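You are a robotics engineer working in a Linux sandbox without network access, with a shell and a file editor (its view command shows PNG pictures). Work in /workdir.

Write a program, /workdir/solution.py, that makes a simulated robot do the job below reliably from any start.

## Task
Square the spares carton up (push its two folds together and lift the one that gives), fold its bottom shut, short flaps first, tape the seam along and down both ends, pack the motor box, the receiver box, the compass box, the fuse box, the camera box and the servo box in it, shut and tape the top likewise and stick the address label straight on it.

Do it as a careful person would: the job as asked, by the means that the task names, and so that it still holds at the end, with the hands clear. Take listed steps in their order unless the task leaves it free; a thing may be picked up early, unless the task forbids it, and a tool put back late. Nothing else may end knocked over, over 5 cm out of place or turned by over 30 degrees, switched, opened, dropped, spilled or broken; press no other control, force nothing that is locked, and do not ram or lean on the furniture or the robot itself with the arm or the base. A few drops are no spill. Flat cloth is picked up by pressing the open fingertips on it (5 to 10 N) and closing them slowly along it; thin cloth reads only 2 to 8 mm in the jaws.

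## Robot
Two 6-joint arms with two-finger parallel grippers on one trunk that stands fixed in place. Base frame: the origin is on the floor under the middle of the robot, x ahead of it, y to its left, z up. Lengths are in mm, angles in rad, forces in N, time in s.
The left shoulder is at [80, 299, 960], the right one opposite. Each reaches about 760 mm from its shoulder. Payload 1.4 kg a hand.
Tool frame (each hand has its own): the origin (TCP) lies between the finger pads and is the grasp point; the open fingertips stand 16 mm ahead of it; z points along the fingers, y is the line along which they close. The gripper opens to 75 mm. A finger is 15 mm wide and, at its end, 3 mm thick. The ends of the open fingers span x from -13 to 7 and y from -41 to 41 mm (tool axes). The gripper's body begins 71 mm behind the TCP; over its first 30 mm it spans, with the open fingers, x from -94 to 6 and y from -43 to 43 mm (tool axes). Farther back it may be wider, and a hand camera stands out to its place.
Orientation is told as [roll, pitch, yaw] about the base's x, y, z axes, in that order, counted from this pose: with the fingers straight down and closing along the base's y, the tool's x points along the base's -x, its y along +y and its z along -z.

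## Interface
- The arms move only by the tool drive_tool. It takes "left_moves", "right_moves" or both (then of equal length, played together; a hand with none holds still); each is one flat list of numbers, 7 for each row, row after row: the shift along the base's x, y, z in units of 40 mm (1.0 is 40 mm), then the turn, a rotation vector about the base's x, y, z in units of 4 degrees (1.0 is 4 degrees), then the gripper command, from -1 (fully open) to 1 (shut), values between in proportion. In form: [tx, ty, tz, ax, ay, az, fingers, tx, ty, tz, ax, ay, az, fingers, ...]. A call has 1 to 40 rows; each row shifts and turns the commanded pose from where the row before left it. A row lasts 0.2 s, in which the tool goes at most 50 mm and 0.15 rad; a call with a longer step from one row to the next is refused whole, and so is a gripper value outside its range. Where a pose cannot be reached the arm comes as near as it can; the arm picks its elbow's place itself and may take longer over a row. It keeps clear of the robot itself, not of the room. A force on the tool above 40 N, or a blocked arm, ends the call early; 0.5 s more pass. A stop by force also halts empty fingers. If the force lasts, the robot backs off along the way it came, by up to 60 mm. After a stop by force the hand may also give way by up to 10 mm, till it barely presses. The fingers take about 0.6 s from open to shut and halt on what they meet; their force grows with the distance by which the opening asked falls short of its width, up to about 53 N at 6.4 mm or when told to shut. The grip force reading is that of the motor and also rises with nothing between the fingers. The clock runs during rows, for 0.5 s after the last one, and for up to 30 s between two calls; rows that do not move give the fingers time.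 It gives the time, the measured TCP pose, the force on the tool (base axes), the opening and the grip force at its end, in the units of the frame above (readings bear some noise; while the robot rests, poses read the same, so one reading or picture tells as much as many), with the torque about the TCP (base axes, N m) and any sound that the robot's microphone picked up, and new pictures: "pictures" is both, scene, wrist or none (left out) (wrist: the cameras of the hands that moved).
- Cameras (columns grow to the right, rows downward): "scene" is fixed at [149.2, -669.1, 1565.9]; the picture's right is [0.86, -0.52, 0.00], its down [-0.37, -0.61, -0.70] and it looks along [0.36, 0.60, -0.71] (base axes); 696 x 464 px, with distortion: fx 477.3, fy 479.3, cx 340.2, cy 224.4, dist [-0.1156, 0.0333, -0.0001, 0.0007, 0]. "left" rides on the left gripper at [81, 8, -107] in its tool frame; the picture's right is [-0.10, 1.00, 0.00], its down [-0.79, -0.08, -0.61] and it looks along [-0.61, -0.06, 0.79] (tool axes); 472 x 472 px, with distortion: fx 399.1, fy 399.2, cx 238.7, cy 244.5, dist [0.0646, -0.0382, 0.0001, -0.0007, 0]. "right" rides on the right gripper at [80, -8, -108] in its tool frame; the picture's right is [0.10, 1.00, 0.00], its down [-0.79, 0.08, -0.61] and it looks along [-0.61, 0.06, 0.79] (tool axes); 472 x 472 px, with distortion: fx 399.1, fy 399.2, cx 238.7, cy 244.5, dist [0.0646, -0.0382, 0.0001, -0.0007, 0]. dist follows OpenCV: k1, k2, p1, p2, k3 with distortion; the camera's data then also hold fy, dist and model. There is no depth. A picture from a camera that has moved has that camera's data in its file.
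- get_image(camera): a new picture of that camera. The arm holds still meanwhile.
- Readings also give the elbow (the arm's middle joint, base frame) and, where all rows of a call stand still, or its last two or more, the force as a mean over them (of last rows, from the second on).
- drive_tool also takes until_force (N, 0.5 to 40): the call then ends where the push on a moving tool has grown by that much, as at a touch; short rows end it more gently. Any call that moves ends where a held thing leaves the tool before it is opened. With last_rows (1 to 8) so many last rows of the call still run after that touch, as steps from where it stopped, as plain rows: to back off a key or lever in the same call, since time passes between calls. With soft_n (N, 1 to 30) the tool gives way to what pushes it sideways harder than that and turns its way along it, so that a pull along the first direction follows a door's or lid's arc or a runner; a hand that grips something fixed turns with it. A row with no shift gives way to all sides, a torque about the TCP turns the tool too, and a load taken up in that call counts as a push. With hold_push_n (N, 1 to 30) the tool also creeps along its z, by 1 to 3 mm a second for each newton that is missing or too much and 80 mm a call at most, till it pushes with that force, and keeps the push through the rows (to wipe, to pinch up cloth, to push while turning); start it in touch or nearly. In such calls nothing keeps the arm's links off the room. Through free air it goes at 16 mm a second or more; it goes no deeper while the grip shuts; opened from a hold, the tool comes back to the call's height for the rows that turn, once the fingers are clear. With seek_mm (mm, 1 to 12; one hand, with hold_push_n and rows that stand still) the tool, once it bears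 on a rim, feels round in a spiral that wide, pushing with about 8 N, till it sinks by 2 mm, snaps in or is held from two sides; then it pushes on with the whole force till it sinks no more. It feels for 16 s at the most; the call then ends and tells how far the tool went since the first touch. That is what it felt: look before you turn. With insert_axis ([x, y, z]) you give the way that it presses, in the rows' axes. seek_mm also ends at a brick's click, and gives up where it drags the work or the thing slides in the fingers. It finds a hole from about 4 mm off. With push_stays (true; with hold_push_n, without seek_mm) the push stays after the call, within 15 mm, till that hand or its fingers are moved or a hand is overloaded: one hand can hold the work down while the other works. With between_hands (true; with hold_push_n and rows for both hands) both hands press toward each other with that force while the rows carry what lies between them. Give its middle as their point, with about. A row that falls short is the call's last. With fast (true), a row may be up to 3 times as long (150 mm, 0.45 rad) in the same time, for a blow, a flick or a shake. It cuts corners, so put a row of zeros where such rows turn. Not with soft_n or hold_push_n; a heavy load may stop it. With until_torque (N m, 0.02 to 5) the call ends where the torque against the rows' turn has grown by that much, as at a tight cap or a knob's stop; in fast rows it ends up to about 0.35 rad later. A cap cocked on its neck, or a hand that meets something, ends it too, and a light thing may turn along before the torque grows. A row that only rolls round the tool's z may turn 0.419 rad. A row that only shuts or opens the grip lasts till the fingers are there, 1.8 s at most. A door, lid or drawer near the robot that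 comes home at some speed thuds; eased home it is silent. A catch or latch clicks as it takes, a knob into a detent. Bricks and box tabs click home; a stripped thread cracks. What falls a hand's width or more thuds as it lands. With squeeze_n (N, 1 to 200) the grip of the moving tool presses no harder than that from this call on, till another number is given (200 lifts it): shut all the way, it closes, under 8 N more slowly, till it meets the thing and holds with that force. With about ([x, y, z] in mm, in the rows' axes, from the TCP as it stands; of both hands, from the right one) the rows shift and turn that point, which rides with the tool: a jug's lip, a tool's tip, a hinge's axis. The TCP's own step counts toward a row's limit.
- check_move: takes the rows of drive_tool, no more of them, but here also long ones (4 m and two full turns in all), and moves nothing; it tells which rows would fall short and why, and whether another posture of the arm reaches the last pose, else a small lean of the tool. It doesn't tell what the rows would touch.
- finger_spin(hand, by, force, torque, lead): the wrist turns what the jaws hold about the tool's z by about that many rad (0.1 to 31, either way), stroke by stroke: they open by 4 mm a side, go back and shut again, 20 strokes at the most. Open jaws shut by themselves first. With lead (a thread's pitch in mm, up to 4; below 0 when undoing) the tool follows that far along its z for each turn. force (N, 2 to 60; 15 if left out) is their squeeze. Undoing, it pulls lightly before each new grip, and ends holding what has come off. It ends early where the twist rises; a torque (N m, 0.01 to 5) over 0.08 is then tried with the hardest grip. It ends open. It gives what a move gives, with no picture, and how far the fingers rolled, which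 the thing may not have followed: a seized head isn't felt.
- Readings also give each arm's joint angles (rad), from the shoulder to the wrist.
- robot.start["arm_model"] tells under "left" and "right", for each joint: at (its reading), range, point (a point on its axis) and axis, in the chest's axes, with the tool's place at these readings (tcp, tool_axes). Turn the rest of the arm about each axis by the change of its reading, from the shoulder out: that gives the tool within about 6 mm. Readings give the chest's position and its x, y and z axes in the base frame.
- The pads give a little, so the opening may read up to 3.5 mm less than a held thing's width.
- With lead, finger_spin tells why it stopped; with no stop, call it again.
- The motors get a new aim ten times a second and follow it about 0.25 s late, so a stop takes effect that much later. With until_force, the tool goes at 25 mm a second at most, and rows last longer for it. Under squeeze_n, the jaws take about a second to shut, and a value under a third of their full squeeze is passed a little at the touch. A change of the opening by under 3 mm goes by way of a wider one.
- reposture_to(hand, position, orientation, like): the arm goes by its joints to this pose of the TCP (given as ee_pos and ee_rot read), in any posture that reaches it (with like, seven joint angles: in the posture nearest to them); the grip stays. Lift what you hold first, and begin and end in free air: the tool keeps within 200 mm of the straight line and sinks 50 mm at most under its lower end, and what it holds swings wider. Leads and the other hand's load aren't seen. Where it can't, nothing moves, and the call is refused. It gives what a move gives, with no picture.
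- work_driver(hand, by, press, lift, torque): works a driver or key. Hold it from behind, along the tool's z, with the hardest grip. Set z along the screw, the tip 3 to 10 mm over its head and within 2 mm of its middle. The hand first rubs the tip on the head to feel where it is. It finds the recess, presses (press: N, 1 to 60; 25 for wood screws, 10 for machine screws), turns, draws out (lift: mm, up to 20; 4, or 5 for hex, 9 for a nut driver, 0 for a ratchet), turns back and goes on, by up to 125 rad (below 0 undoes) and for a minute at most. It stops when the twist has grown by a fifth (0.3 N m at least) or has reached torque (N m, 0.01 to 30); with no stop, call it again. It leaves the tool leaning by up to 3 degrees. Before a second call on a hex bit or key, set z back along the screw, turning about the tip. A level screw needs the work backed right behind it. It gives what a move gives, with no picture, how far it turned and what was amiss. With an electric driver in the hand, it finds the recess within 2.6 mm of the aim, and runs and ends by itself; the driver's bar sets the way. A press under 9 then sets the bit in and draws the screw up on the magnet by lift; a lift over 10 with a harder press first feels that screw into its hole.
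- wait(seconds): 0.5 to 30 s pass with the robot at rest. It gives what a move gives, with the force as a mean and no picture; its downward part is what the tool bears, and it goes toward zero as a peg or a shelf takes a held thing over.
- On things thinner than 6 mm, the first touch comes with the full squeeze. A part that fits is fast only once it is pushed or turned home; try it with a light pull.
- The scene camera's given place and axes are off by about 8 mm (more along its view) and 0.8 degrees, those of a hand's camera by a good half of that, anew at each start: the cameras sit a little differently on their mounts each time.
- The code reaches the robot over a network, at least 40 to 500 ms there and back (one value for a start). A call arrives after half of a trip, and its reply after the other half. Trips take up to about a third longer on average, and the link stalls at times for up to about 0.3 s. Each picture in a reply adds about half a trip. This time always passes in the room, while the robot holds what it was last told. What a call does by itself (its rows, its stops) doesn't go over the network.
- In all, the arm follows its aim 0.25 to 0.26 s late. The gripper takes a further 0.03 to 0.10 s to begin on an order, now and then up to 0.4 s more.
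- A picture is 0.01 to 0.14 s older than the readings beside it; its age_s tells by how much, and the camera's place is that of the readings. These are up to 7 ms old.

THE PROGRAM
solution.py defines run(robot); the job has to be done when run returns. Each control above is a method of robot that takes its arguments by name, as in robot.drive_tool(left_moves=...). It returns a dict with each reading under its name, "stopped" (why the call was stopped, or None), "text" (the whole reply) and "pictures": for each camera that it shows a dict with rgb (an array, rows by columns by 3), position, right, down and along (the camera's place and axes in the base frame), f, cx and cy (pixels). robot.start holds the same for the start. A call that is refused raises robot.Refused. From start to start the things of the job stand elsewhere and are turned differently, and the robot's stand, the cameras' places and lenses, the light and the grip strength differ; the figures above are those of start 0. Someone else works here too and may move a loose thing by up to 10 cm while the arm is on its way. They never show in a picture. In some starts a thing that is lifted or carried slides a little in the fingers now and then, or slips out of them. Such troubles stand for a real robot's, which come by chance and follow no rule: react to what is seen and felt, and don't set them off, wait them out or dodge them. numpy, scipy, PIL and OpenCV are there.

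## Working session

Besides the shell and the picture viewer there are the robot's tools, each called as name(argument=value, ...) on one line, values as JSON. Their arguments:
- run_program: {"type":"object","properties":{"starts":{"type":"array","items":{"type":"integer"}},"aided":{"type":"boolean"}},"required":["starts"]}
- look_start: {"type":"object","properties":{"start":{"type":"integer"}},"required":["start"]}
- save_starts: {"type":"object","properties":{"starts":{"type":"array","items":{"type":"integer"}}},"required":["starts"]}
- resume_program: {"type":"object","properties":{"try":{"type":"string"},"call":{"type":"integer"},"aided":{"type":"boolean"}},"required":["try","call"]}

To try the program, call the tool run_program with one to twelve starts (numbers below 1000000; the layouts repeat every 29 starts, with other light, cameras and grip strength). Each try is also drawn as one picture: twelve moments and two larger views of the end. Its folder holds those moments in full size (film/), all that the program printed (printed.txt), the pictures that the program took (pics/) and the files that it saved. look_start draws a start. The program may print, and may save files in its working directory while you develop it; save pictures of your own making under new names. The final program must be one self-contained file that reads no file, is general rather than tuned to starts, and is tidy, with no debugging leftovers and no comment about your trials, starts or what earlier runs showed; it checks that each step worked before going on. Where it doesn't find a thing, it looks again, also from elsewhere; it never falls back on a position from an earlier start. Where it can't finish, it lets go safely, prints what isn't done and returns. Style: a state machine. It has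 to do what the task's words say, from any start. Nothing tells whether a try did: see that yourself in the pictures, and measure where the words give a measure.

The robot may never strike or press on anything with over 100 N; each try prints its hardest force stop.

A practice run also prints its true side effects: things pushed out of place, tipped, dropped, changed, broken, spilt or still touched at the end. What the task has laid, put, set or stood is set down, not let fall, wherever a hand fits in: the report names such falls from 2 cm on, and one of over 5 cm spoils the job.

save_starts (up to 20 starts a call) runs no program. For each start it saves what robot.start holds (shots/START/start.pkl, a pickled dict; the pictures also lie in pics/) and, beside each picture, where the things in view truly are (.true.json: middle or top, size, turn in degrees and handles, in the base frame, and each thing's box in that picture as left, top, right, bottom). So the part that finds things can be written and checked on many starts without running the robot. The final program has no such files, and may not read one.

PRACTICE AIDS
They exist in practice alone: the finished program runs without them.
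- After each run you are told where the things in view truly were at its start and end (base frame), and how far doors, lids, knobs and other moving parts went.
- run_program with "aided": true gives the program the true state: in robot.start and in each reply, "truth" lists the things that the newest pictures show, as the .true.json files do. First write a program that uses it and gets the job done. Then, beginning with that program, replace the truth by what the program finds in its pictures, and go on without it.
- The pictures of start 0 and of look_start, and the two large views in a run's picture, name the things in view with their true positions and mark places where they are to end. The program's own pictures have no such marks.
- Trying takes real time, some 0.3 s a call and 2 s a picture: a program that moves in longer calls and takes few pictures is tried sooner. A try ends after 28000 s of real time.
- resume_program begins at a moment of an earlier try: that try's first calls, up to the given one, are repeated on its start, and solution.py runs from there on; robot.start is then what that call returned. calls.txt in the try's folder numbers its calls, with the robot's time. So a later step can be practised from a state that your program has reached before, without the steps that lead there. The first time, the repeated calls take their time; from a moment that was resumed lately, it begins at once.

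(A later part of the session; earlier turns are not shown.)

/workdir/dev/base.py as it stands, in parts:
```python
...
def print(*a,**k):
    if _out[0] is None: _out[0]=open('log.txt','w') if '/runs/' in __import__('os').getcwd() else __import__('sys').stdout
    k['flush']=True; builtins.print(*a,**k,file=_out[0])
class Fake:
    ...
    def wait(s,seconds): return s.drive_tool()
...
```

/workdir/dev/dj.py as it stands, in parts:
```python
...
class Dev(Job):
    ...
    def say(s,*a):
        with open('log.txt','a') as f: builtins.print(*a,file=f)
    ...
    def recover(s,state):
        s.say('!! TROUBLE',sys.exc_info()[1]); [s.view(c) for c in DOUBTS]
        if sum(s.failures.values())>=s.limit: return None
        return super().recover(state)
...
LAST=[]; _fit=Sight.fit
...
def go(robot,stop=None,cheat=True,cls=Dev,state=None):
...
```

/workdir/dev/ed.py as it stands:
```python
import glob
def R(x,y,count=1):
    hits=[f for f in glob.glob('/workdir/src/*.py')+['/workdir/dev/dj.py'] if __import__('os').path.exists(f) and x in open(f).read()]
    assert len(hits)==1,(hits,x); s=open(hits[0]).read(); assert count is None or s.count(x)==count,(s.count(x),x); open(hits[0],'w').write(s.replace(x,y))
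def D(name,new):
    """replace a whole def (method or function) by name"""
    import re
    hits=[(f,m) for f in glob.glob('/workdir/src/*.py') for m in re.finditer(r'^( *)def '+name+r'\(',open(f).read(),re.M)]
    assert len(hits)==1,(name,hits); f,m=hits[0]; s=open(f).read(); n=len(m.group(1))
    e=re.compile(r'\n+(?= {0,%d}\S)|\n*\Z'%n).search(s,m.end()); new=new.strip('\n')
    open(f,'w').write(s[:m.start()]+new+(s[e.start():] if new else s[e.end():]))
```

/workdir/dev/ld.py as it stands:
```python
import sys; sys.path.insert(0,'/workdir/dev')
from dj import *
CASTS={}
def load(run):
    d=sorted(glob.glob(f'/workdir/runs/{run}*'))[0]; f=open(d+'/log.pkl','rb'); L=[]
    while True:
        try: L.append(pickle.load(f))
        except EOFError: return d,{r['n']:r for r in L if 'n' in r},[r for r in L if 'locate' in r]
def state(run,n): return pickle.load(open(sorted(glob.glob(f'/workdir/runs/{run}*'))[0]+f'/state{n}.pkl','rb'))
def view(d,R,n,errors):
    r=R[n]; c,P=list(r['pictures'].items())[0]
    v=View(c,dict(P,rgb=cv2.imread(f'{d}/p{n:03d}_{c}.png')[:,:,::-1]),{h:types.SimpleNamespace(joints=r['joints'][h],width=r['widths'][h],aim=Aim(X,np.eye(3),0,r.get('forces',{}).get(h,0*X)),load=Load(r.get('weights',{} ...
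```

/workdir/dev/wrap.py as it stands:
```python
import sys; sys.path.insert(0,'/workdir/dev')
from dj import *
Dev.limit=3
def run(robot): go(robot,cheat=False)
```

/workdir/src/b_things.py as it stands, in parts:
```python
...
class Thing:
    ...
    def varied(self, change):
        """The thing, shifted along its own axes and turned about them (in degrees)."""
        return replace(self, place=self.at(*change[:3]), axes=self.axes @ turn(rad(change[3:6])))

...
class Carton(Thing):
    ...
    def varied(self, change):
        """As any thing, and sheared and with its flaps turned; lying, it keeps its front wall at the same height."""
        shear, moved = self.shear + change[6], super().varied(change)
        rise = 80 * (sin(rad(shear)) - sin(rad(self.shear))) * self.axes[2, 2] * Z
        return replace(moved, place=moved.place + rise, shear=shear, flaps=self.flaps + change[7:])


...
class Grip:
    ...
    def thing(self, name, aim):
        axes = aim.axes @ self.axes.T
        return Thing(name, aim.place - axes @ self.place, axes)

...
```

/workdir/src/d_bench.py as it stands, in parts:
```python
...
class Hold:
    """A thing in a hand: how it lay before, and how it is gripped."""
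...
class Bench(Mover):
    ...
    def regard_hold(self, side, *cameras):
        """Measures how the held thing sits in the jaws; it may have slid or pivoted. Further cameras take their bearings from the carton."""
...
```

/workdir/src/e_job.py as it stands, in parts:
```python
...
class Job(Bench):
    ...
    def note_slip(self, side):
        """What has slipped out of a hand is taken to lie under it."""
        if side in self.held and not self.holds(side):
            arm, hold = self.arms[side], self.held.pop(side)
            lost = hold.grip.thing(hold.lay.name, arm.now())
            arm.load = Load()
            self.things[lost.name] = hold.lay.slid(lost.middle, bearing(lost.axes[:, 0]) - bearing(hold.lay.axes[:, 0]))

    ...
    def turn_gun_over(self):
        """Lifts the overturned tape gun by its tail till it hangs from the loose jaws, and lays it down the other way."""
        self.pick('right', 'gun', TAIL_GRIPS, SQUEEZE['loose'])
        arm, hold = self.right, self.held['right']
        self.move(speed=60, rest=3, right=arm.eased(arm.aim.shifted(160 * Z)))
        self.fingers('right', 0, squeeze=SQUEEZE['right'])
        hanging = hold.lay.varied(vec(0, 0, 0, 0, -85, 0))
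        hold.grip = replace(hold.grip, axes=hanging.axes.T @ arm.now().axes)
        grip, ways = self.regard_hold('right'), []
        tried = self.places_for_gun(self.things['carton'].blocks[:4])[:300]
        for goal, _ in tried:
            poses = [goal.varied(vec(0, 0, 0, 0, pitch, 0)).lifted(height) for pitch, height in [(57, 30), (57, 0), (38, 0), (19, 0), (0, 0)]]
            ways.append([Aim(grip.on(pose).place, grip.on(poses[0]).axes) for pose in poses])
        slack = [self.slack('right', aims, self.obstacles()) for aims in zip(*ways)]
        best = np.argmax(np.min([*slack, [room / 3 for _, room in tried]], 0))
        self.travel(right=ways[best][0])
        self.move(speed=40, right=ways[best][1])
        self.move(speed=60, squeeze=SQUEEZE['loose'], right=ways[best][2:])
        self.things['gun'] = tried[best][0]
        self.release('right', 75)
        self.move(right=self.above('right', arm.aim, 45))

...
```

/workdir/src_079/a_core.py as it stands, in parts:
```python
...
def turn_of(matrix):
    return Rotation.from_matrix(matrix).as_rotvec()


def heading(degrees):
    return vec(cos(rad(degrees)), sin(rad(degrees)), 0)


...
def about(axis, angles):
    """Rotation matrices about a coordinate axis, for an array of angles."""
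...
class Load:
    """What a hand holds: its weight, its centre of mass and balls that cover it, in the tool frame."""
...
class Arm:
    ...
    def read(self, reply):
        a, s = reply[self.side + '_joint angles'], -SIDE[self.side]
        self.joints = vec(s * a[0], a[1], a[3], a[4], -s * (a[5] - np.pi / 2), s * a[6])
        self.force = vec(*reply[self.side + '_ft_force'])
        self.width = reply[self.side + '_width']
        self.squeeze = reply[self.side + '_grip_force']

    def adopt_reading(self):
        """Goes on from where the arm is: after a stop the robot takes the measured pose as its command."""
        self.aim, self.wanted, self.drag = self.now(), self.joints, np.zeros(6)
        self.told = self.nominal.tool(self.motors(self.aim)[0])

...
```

View /workdir/v/a.png

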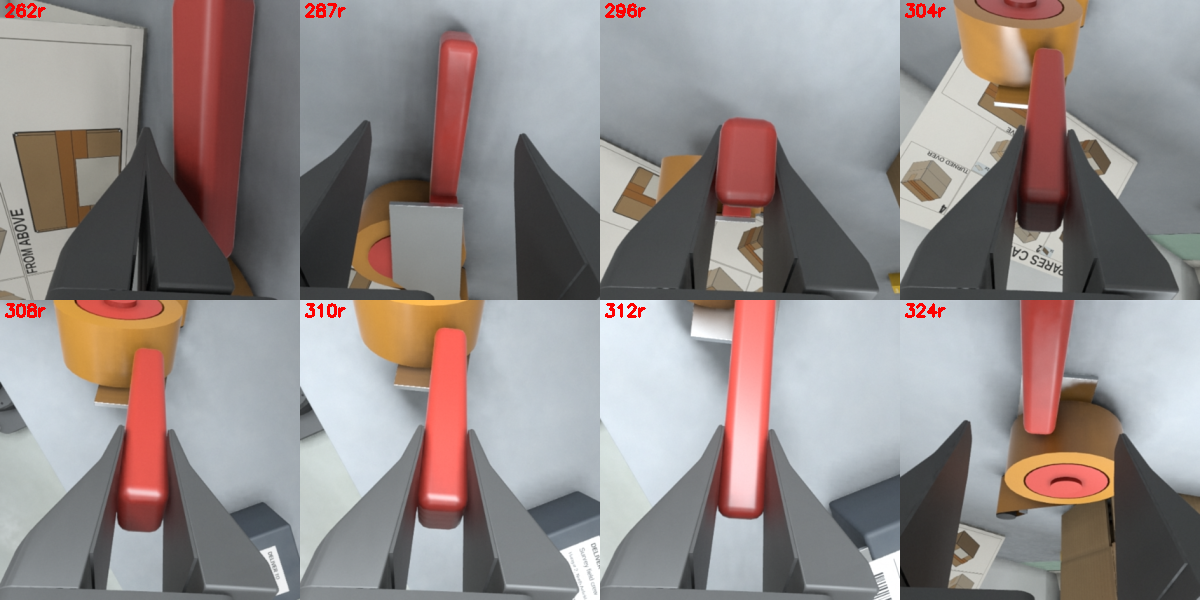

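```bash
cd /workdir && cat > solution.py <<'EOF'
import sys; sys.path.insert(0,'/workdir/dev')
from dj import *
Dev.limit=1
def run(robot): go(robot,cheat=False,stop=lambda s,st: st=='lay_carton')
EOF
```

```text
(no output)
```

resume_program(try="075_start190", call=249, aided=true)

```text
start 190: the program ran to its end; ended at 655 s after 108 calls; force stops 0; side effects: spares carton back bottom is still touched; spares carton front bottom is still touched; picture: runs/082_start190/film.png
truly, at the start (base frame, mm): spares carton middle [478.0, 4.0, 742.0], turned -91.0 degrees; motor box middle [452.0, 282.0, 759.0], turned -61.0 degrees; spares carton inside top [434.0, 4.0, 823.0], turned -91.0 degrees; receiver box middle [367.0, 335.0, 752.0], turned 23.0 degrees; compass box middle [697.0, 340.0, 754.0], turned -107.0 degrees; fuse box middle [541.0, 243.0, 753.0], turned 46.0 degrees; camera box middle [484.0, 430.0, 758.0], turned 114.0 degrees; servo box middle [647.0, 205.0, 754.0], turned -122.0 degrees; address label middle [483.0, -576.0, 815.0], turned -93.0 degrees; spares carton front bottom flap middle [387.0, 5.0, 742.0], turned to 0.0 degrees (shut 90.0, open 0.0); spares carton left bottom flap middle [391.0, 35.0, 748.0], turned to 0.0 degrees (shut 90.0, open 0.0); spares carton back bottom flap middle [385.0, -155.0, 751.0], turned to 0.0 degrees (shut 90.0, open 0.0); spares carton left wall middle [479.0, 34.0, 748.0], turned to 2.0 degrees (shut 90.0, open 0.0); spares carton back wall middle [476.0, -156.0, 751.0], turned to 178.0 degrees (shut 90.0, open 0.0); spares carton left top flap middle [566.0, 33.0, 748.0], turned to 0.0 degrees (shut 90.0, open 0.0); spares carton front top flap middle [570.0, 3.0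, 742.0], turned to 0.0 degrees (shut 90.0, open 0.0)
truly, at the end (base frame, mm): spares carton middle [377.0, -87.0, 871.0], turned -42.0 degrees; spares carton inside top [432.0, -26.0, 916.0], turned -42.0 degrees; receiver box middle [367.0, 335.0, 752.0], turned 23.0 degrees; compass box middle [697.0, 340.0, 754.0], turned -107.0 degrees; fuse box middle [580.0, 323.0, 753.0], turned 111.0 degrees; servo box middle [386.0, 497.0, 754.0], turned 30.0 degrees; address label middle [483.0, -576.0, 815.0], turned -93.0 degrees; spares carton left bottom flap middle [380.0, 21.0, 911.0], turned to 100.1 degrees (shut 90.0, open 0.0); spares carton back bottom flap middle [462.0, 2.0, 922.0], turned to 90.7 degrees (shut 90.0, open 0.0); spares carton front bottom flap middle [404.0, -57.0, 922.0], turned to 90.7 degrees (shut 90.0, open 0.0); spares carton right bottom flap middle [486.0, -75.0, 912.0], turned to 98.7 degrees (shut 90.0, open 0.0); spares carton back wall middle [490.0, 32.0, 871.0], turned to 91.2 degrees (shut 90.0, open 0.0); spares carton right wall middle [516.0, -103.0, 871.0], turned to 88.8 degrees (shut 90.0, open 0.0); spares carton front top flap middle [376.0, -87.0, 780.0], turned to -0.6 degrees (shut 90.0, open 0.0); spares carton right top flap middle [515.0, -103.0, 784.0], turned to 0.5 degrees (shut 90.0, open 0.0); red tape gun middle [758.0, -222.0, 769.0], turned 102.0 degrees
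truly, parts that move: spares carton front bottom flap turns from 90 (shut) to 0 (open) degrees: 0 at the start, 0 to 90.7 on the way, 90.7 at the end; spares carton left bottom flap turns from 90 (shut) to 0 (open) degrees: 0 at the start, 0 to 100.1 on the way, 100.1 at the end; spares carton back bottom flap turns from 90 (shut) to 0 (open) degrees: 0 at the start, 0 to 90.7 on the way, 90.7 at the end; spares carton left wall turns from 90 (shut) to 0 (open) degrees: 2 at the start, 2 to 89.1 on the way, 88.8 at the end; spares carton back wall turns from 90 (shut) to 0 (open) degrees: 178 at the start, 91 to 178 on the way, 91.2 at the end; spares carton left top flap turns from 90 (shut) to 0 (open) degrees: 0 at the start, 0 to 0.1 on the way, 0.1 at the end; spares carton front top flap turns from 90 (shut) to 0 (open) degrees: 0 at the start, -2.2 to 1.8 on the way, -0.6 at the end; spares carton right bottom flap turns from 90 (shut) to 0 (open) degrees: 95 at the start, 95 to 98.7 on the way, 98.7 at the end
tape_seam: the gun has slipped out of the jaws
```

```bash
cd /workdir && cat runs/082_start190/log.txt | grep -v "^  #[0-9]* [LR][^!]*$" | cut -c1-200 | sed 's/[a-z][a-z]=.*th=88//'
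```

```text
resumed /workdir/runs/075_start190/state249.npy 0.4
== retrieve_gun #249 t=467
 see[250, 251] NONE  sup0.00/161
 see[253, 254] gun[721 -224 767] y107 d[-1 -1 0]-4 sup0.84/88
 see[259, 260] NONE gun[686 -239 767] y77 sup0.68/73
 see[262, 263] gun[685 -242 767] y75 d[-1 -3 0]-2 sup0.80/133
 see[269, 270] gun[646 -244 767] y40 d[2 -4 0]+0 sup0.86/111
 see[272] gun[645 -243 767] y40 d[0 -3 0]-0 sup0.86/115
 hold#277 gun [0 0 0] [0 0 0] d[3 8 79] sup0.47/40
 hold#281 gun [0 0 0] [0 0 0] d[-37 -1 -6] sup0.20/49
 see[288, 289] gun[490 -398 769] y-106 d[1 0 0]+1 sup0.86/143
 see[291] gun[490 -399 769] y-106 d[1 0 0]+1 sup0.86/180
 hold#296 gun [-1 -1 3] [0 0 0] d[1 -1 -2] sup0.78/125
 hold#299 gun [1 1 -5] [0 -2 0] d[0 -2 1] sup0.93/82
 see[304, 305] gun[415 -426 769] y32 d[0 -3 0]+0 sup0.88/191
== fold_long_flaps #306 t=564
 see[308, 310, 311] carton[422 -15 872] D136 sh92 fl[1 0 -1 0 54 92 53 92] d[0 0 1]-0 true sh92 fl[1 0 0 0 53 95 53 95] sup0.99/249
 see[323, 325, 326] carton[444 -32 872] D135 sh92 fl[1 -1 0 -1 54 92 53 92] d[0 0 1]+0 true sh92 fl[. 0 0 0 53 95 53 95] sup0.91/234
== fetch_gun #337 t=624
 see[340, 338, 341] carton[436 -28 872] D137 sh91 fl[1 0 -2 -1 91 92 91 92] d[0 -1 0]-0 true sh91 fl[. 0 -2 . 91 99 91 100] sup0.93/169
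 see[343] gun[414 -427 769] y32 d[-1 -5 0]+0 sup0.98/160
 hold#348 gun [-2 1 -6] [0 -1 0] d[-1 -3 4] sup0.79/123
== tape_seam #349 t=645
 hold#353 gun [-4 -2 1] [0 0 0] d[0 -3 1] sup0.81/127
  #354 R[559 -121 911] e[22 1 30] F[0 -1 4] w0 lb=100 rb=99 th=89 !! heard: thud
!! TROUBLE the gun has slipped out of the jaws
== end #357 t=654
```

```bash
cd /workdir && cat > /tmp/e.py <<'EOF'
import sys; sys.path.insert(0,'/workdir/dev')
from ed import *
R('''        hanging = hold.lay.varied(vec(0, 0, 0, 0, -85, 0))
        hold.grip = replace(hold.grip, axes=hanging.axes.T @ arm.now().axes)
''','''        nose_up, _, roll_up = hold.grip.thing('gun', arm.now()).axes[2]
        hold.grip = replace(hold.grip, axes=about(1, np.arctan2(-roll_up, -nose_up)) @ hold.grip.axes)
''')
EOF
python3 /tmp/e.py; cat > /tmp/t.py <<'EOF'
import sys; sys.path.insert(0,'/workdir/dev')
from ld import *
d,R,L=load('082_start190'); S=state('082_start190',306); j=Job.__new__(Job); vars(j).update(S); arm=j.right; arm.joints=R[280]['joints']['right']; arm.squeeze=20
j.things.pop('gun')
for g,_ in TAIL_GRIPS:
    t=g.thing('gun',arm.now())
    if t.axes[:,1]@heading(40-90)<0.5: continue
    nose_up,_,roll_up=t.axes[2]; hold=j.held['right']=Hold(t,replace(g,axes=about(1,np.arctan2(-roll_up,-nose_up))@g.axes)); arm.load=g.load('gun')
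    j.view=lambda c:view(d,R,280+(c=='scene'),j.sight.errors); LAST.clear(); g0=hold.grip; g1=j.regard_hold('right'); print(g0.thing('gun',arm.now()).axes[:,0],np.degrees(turn_of(g1.axes@g0.axes.T)),max(LAST).support)
EOF
python3 /tmp/t.py; sed -i 's/Dev.limit=1/Dev.limit=3/' solution.py
```

```text
[ 0.13 -0.17 -0.98] [ -0.14 -12.77  -0.04] 0.8220858895705522
[ 0.13 -0.17 -0.98] [ -0.14 -12.77  -0.04] 0.8220858895705522
[ 0.13 -0.17 -0.98] [ -0.14 -12.77  -0.04] 0.8220858895705522
```

resume_program(try="082_start190", call=349, aided=true)

```text
start 190: the program ran to its end; ended at 711 s after 31 calls; force stops 0; side effects: none; picture: runs/083_start190/film.png
truly, at the start (base frame, mm): spares carton middle [478.0, 4.0, 742.0], turned -91.0 degrees; motor box middle [452.0, 282.0, 759.0], turned -61.0 degrees; spares carton inside top [434.0, 4.0, 823.0], turned -91.0 degrees; receiver box middle [367.0, 335.0, 752.0], turned 23.0 degrees; compass box middle [697.0, 340.0, 754.0], turned -107.0 degrees; fuse box middle [541.0, 243.0, 753.0], turned 46.0 degrees; camera box middle [484.0, 430.0, 758.0], turned 114.0 degrees; servo box middle [647.0, 205.0, 754.0], turned -122.0 degrees; address label middle [483.0, -576.0, 815.0], turned -93.0 degrees; spares carton front bottom flap middle [387.0, 5.0, 742.0], turned to 0.0 degrees (shut 90.0, open 0.0); spares carton left bottom flap middle [391.0, 35.0, 748.0], turned to 0.0 degrees (shut 90.0, open 0.0); spares carton back bottom flap middle [385.0, -155.0, 751.0], turned to 0.0 degrees (shut 90.0, open 0.0); spares carton left wall middle [479.0, 34.0, 748.0], turned to 2.0 degrees (shut 90.0, open 0.0); spares carton back wall middle [476.0, -156.0, 751.0], turned to 178.0 degrees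 (shut 90.0, open 0.0); spares carton left top flap middle [566.0, 33.0, 748.0], turned to 0.0 degrees (shut 90.0, open 0.0); spares carton front top flap middle [570.0, 3.0, 742.0], turned to 0.0 degrees (shut 90.0, open 0.0)
truly, at the end (base frame, mm): spares carton middle [375.0, -89.0, 871.0], turned -42.0 degrees; motor box middle [473.0, 531.0, 759.0], turned -57.0 degrees; spares carton inside top [430.0, -28.0, 916.0], turned -42.0 degrees; receiver box middle [367.0, 335.0, 752.0], turned 23.0 degrees; compass box middle [697.0, 340.0, 754.0], turned -107.0 degrees; fuse box middle [580.0, 323.0, 753.0], turned 111.0 degrees; camera box middle [484.0, 430.0, 758.0], turned 114.0 degrees; servo box middle [386.0, 497.0, 754.0], turned 30.0 degrees; address label middle [483.0, -576.0, 815.0], turned -93.0 degrees; red tape gun middle [414.0, -422.0, 769.0], turned 32.0 degrees; spares carton back bottom flap middle [461.0, 0.0, 922.0], turned to 90.5 degrees (shut 90.0, open 0.0); spares carton back wall middle [488.0, 30.0, 871.0], turned to 91.5 degrees (shut 90.0, open 0.0); spares carton left bottom flap middle [378.0, 18.0, 914.0], turned to 96.7 degrees (shut 90.0, open 0.0); spares carton left wall middle [349.0, 46.0, 871.0], turned to 88.5 degrees (shut 90.0, open 0.0); spares carton front bottom flap middle [403.0, -58.0, 922.0], turned to 90.5 degrees (shut 90.0, open 0.0); label feeder middle [509.0, -578.0, 777.0], turned -93.0 degrees
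truly, parts that move: spares carton front bottom flap turns from 90 (shut) to 0 (open) degrees: 0 at the start, 0 to 90.6 on the way, 90.5 at the end; spares carton left bottom flap turns from 90 (shut) to 0 (open) degrees: 0 at the start, 0 to 97.5 on the way, 96.7 at the end; spares carton back bottom flap turns from 90 (shut) to 0 (open) degrees: 0 at the start, 0 to 90.6 on the way, 90.5 at the end; spares carton left wall turns from 90 (shut) to 0 (open) degrees: 2 at the start, 2 to 89.4 on the way, 88.5 at the end; spares carton back wall turns from 90 (shut) to 0 (open) degrees: 178 at the start, 90.6 to 178 on the way, 91.5 at the end; spares carton left top flap turns from 90 (shut) to 0 (open) degrees: 0 at the start, 0 to 0.1 on the way, 0.1 at the end; spares carton front top flap turns from 90 (shut) to 0 (open) degrees: 0 at the start, -2.2 to 1.3 on the way, 0.8 at the end; spares carton right bottom flap turns from 90 (shut) to 0 (open) degrees: 95 at the start, 95 to 97 on the way, 96.6 at the end
```

```bash
cd /workdir && cat runs/083_start190/log.txt | grep -v "^  #[0-9]* [LR][^!]*$" | cut -c1-200 | sed 's/[a-z][a-z]=.*th=8[0-9]//'
```

```text
resumed /workdir/runs/082_start190/state349.npy 1.3
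== tape_seam #349 t=645
 hold#353 gun [-2 -2 9] [-1 3 0] d[2 2 0] sup0.84/135
  #356 L[416 -9 920] e[-10 13 -5] F[-4 5 20] w41 R[526 -112 882] e[-3 2 0] F[4 -4 1] w22  !! heard: rip
  #357 L[416 -10 920] e[-11 12 -5] F[-5 4 20] w41 R[526 -113 915] e[-3 0 -1] F[3 -4 0] w22  !! heard: rip
  #358 L[415 -8 918] e[-12 14 -6] F[-2 2 20] w41 R[511 -99 932] e[0 -2 -4] F[0 -1 7] w22  !! heard: rip
  #359 L[415 -8 918] e[-12 14 -6] F[-3 3 20] w41 R[496 -82 933] e[6 -5 -3] F[2 0 6] w22  !! heard: rip
  #360 L[415 -8 918] e[-12 14 -6] F[-2 2 20] w41 R[477 -61 933] e[8 -3 -3] F[2 -1 7] w22  !! heard: rip
  #362 L[430 61 919] e[-3 6 -5] F[0 0 19] w0 R[436 -28 933] e[3 -3 -3] F[2 0 7] w22  !! heard: rip
  #363 L[430 60 919] e[-3 6 -5] F[0 0 18] w0 R[399 2 935] e[3 -6 -2] F[0 1 8] w22  !! heard: rip, rip
  #364 L[430 60 919] e[-3 6 -5] F[-1 0 18] w0 R[365 34 936] e[4 -7 -1] F[1 -2 4] w22  !! heard: rip, rip
  #366 L[428 60 918] e[-6 5 -6] F[2 0 17] w0 R[344 47 915] e[0 -9 3] F[-5 4 1] w22  !! heard: rip
  #367 L[428 60 918] e[-5 5 -6] F[2 -2 19] w0 R[346 52 883] e[3 -5 4] F[-3 3 2] w22  !! heard: rip
  #368 L[429 59 919] e[-5 4 -5] F[1 -1 18] w0 R[347 54 885] e[4 -3 6] F[-4 4 1] w22  !! heard: snap
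== stow_gun #371 t=695
 hold#374 gun [3 2 -9] [0 -2 0] d[0 -3 6] sup0.87/129
 see[379, 380] gun[413 -425 769] y32 d[0 -3 0]+0 sup0.95/185
== end #380 t=710
```

```bash
cd /workdir && cat >> dev/dj.py <<'EOF'
def after(robot,f,stop=None,cls=Dev):
    """goes on with the recovery from a failure in the state of the given snapshot"""
    j=cls(robot); j.stop=stop; j.cheat=False; vars(j).update(pickle.load(open('/workdir/runs/'+f,'rb'))); j.heard=[]
    for arm in j.arms.values(): arm.read(j.robot.wait(seconds=.5)); arm.adopt_reading()
    try: j.run(j.recover(j.state))
    except Exception: j.say('!! '+traceback.format_exc()); [j.view(c) for c in DOUBTS]
    j.say(f'== end #{j.n} t={j.clock:.0f}')
EOF
python3 - <<'EOF'
import sys; sys.path.insert(0,'/workdir/dev')
from ld import *
d,R,L=load('082_start190')
print(R[354]['text'][:1500])
EOF
```

```text
clock: 654.5
left_ee_pos: [409.1, -5.6, 936.2]
left_ee_rot: [-0.026, -0.6, -0.714]
left_ft_force: [-2.4, 3.0, 22.1]
left_torque: [0.07, -0.06, 0.09]
left_width: 40.9
left_grip_force: 0.0
left_joint angles: [0.709, 0.375, 0.0, 1.621, 0.545, 1.541, -0.005]
left_elbow: [149.1, 223.8, 1206.0]
right_ee_pos: [612.9, -174.1, 1086.2]
right_ee_rot: [1.229, -1.365, -0.345]
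right_ft_force: [0.4, -0.6, -0.1]
right_torque: [-0.03, 0.02, 0.02]
right_width: 0.0
right_grip_force: 40.0
right_joint angles: [-0.014, 0.456, 0.0, 1.548, -0.323, 0.67, 0.108]
right_elbow: [196.0, -302.0, 1197.0]
right joints allow a turn about the tool's z of: [1.92, -2.094]
chest position: [-0.2, 0.1, 959.9]
chest axes: [[1.0, 0.0, 0.0004], [0.0, 1.0, -0.0001], [-0.0004, 0.0001, 1.0]]
heard: thud
```

```bash
cd /workdir && sed -i "s/    for arm in j.arms.values(): arm.read(j.robot.wait(seconds=.5)); arm.adopt_reading()\n    try: j.run(j.recover/X/" dev/dj.py && python3 - <<'EOF'
s=open('/workdir/dev/dj.py').read()
s=s.replace("    for arm in j.arms.values(): arm.read(j.robot.wait(seconds=.5)); arm.adopt_reading()\n    try: j.run(j.recover","    r=j.robot.wait(seconds=.5); j.left.read(r); j.right.read(r); load=j.right.load; j.right.load=Load(); j.right.adopt_reading(); j.note_slip('right')\n    try: j.run(j.recover")
open('/workdir/dev/dj.py','w').write(s)
EOF
cat > solution.py <<'EOF'
import sys; sys.path.insert(0,'/workdir/dev')
from dj import *
Dev.limit=3
def run(robot): after(robot,'082_start190/state349.pkl',stop=lambda s,st: st=='fold_long_flaps')
EOF
```

```text
(no output)
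```

resume_program(try="082_start190", call=357, aided=true)

```text
start 190: the program ran to its end; ended at 693 s after 23 calls; force stops 0; side effects: none; picture: runs/084_start190/film.png
truly, at the start (base frame, mm): spares carton middle [478.0, 4.0, 742.0], turned -91.0 degrees; motor box middle [452.0, 282.0, 759.0], turned -61.0 degrees; spares carton inside top [434.0, 4.0, 823.0], turned -91.0 degrees; receiver box middle [367.0, 335.0, 752.0], turned 23.0 degrees; compass box middle [697.0, 340.0, 754.0], turned -107.0 degrees; fuse box middle [541.0, 243.0, 753.0], turned 46.0 degrees; camera box middle [484.0, 430.0, 758.0], turned 114.0 degrees; servo box middle [647.0, 205.0, 754.0], turned -122.0 degrees; address label middle [483.0, -576.0, 815.0], turned -93.0 degrees; spares carton front bottom flap middle [387.0, 5.0, 742.0], turned to 0.0 degrees (shut 90.0, open 0.0); spares carton left bottom flap middle [391.0, 35.0, 748.0], turned to 0.0 degrees (shut 90.0, open 0.0); spares carton back bottom flap middle [385.0, -155.0, 751.0], turned to 0.0 degrees (shut 90.0, open 0.0); spares carton left wall middle [479.0, 34.0, 748.0], turned to 2.0 degrees (shut 90.0, open 0.0); spares carton back wall middle [476.0, -156.0, 751.0], turned to 178.0 degrees (shut 90.0, open 0.0); spares carton left top flap middle [566.0, 33.0, 748.0], turned to 0.0 degrees (shut 90.0, open 0.0); spares carton front top flap middle [570.0, 3.0, 742.0], turned to 0.0 degrees (shut 90.0, open 0.0)
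truly, at the end (base frame, mm): spares carton middle [354.0, -72.0, 871.0], turned -46.0 degrees; motor box middle [473.0, 531.0, 759.0], turned -57.0 degrees; spares carton inside top [413.0, -15.0, 916.0], turned -46.0 degrees; receiver box middle [367.0, 335.0, 752.0], turned 23.0 degrees; compass box middle [697.0, 340.0, 754.0], turned -107.0 degrees; fuse box middle [580.0, 323.0, 753.0], turned 111.0 degrees; camera box middle [484.0, 430.0, 758.0], turned 114.0 degrees; servo box middle [386.0, 497.0, 754.0], turned 30.0 degrees; address label middle [483.0, -576.0, 815.0], turned -93.0 degrees; red tape gun middle [407.0, -422.0, 769.0], turned 34.0 degrees; spares carton left wall middle [338.0, 63.0, 871.0], turned to 87.6 degrees (shut 90.0, open 0.0); spares carton front bottom flap middle [378.0, -49.0, 946.0], turned to 53.4 degrees (shut 90.0, open 0.0); label feeder middle [509.0, -578.0, 777.0], turned -93.0 degrees; spares carton left bottom flap middle [365.0, 33.0, 914.0], turned to 95.5 degrees (shut 90.0, open 0.0); spares carton right bottom flap middle [466.0, -68.0, 915.0], turned to 95.2 degrees (shut 90.0, open 0.0); spares carton right wall middle [493.0, -98.0, 871.0], turned to 87.6 degrees (shut 90.0, open 0.0)
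truly, parts that move: spares carton front bottom flap turns from 90 (shut) to 0 (open) degrees: 0 at the start, 0 to 90.6 on the way, 53.4 at the end; spares carton left bottom flap turns from 90 (shut) to 0 (open) degrees: 0 at the start, 0 to 97.5 on the way, 95.5 at the end; spares carton back bottom flap turns from 90 (shut) to 0 (open) degrees: 0 at the start, 0 to 90.6 on the way, 53.4 at the end; spares carton left wall turns from 90 (shut) to 0 (open) degrees: 2 at the start, 2 to 88.6 on the way, 87.6 at the end; spares carton back wall turns from 90 (shut) to 0 (open) degrees: 178 at the start, 91.4 to 178 on the way, 92.4 at the end; spares carton left top flap turns from 90 (shut) to 0 (open) degrees: 0 at the start, 0 to 0 on the way, 0 at the end; spares carton front top flap turns from 90 (shut) to 0 (open) degrees: 0 at the start, -1.1 to 0 on the way, 0 at the end; spares carton right bottom flap turns from 90 (shut) to 0 (open) degrees: 97 at the start, 95.2 to 97 on the way, 95.2 at the end
```

```bash
cd /workdir && cat runs/084_start190/log.txt | cut -c1-200 | sed 's/[a-z][a-z]=.*th=8[0-9]//' | tail -42
```

```text
!! TROUBLE None
  #354 L[423 -14 937] e[4 -1 14] F[-2 1 3] w41 R[621 -163 1048] e[0 0 0] F[1 -1 -3] w22  
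  #355 R[621 -162 1061] e[0 1 3] F[-1 0 -5] w22  
  #356 R[621 -163 1062] e[1 0 4] F[1 0 -4] w22  
  #357 R[621 -163 1060] e[0 0 2] F[1 0 -4] w22  
  #358 L[399 9 1004] e[-2 3 -2] F[1 0 1] w49  
  #359 L[401 7 1011] e[0 1 5] F[1 -2 1] w49  
  #360 L[400 6 1009] e[-1 0 2] F[-1 0 0] w49  
 hold#363 gun [2 0 1] [0 -1 0] d[0 -3 3] sup0.95/121
  #364 R[565 -390 791] e[5 5 24] F[-1 0 0] w22  
  #365 R[553 -390 769] e[-7 5 2] F[-1 0 -4] w22  
  #366 R[556 -386 776] e[-4 10 9] F[-1 0 0] w75  
  #367 R[563 -393 852] e[5 3 21] F[0 1 0] w75  
== retrieve_gun #370 t=692
 see[371, 372] gun[405 -423 769] y34 d[-2 -1 0]+0 sup0.85/144
== end #372 t=692
```

```bash
cd /workdir && python3 dev/sim.py 3 11 2>&1 | tail -8; cp dev/wrap.py solution.py && rm -rf src_085 && cp -r src src_085
```

```text
3: t=938 cpu=45 pics=180 clear=2 pack=7 skew=-10
11: t=939 cpu=43 pics=185 clear=1 pack=9 skew=0
```

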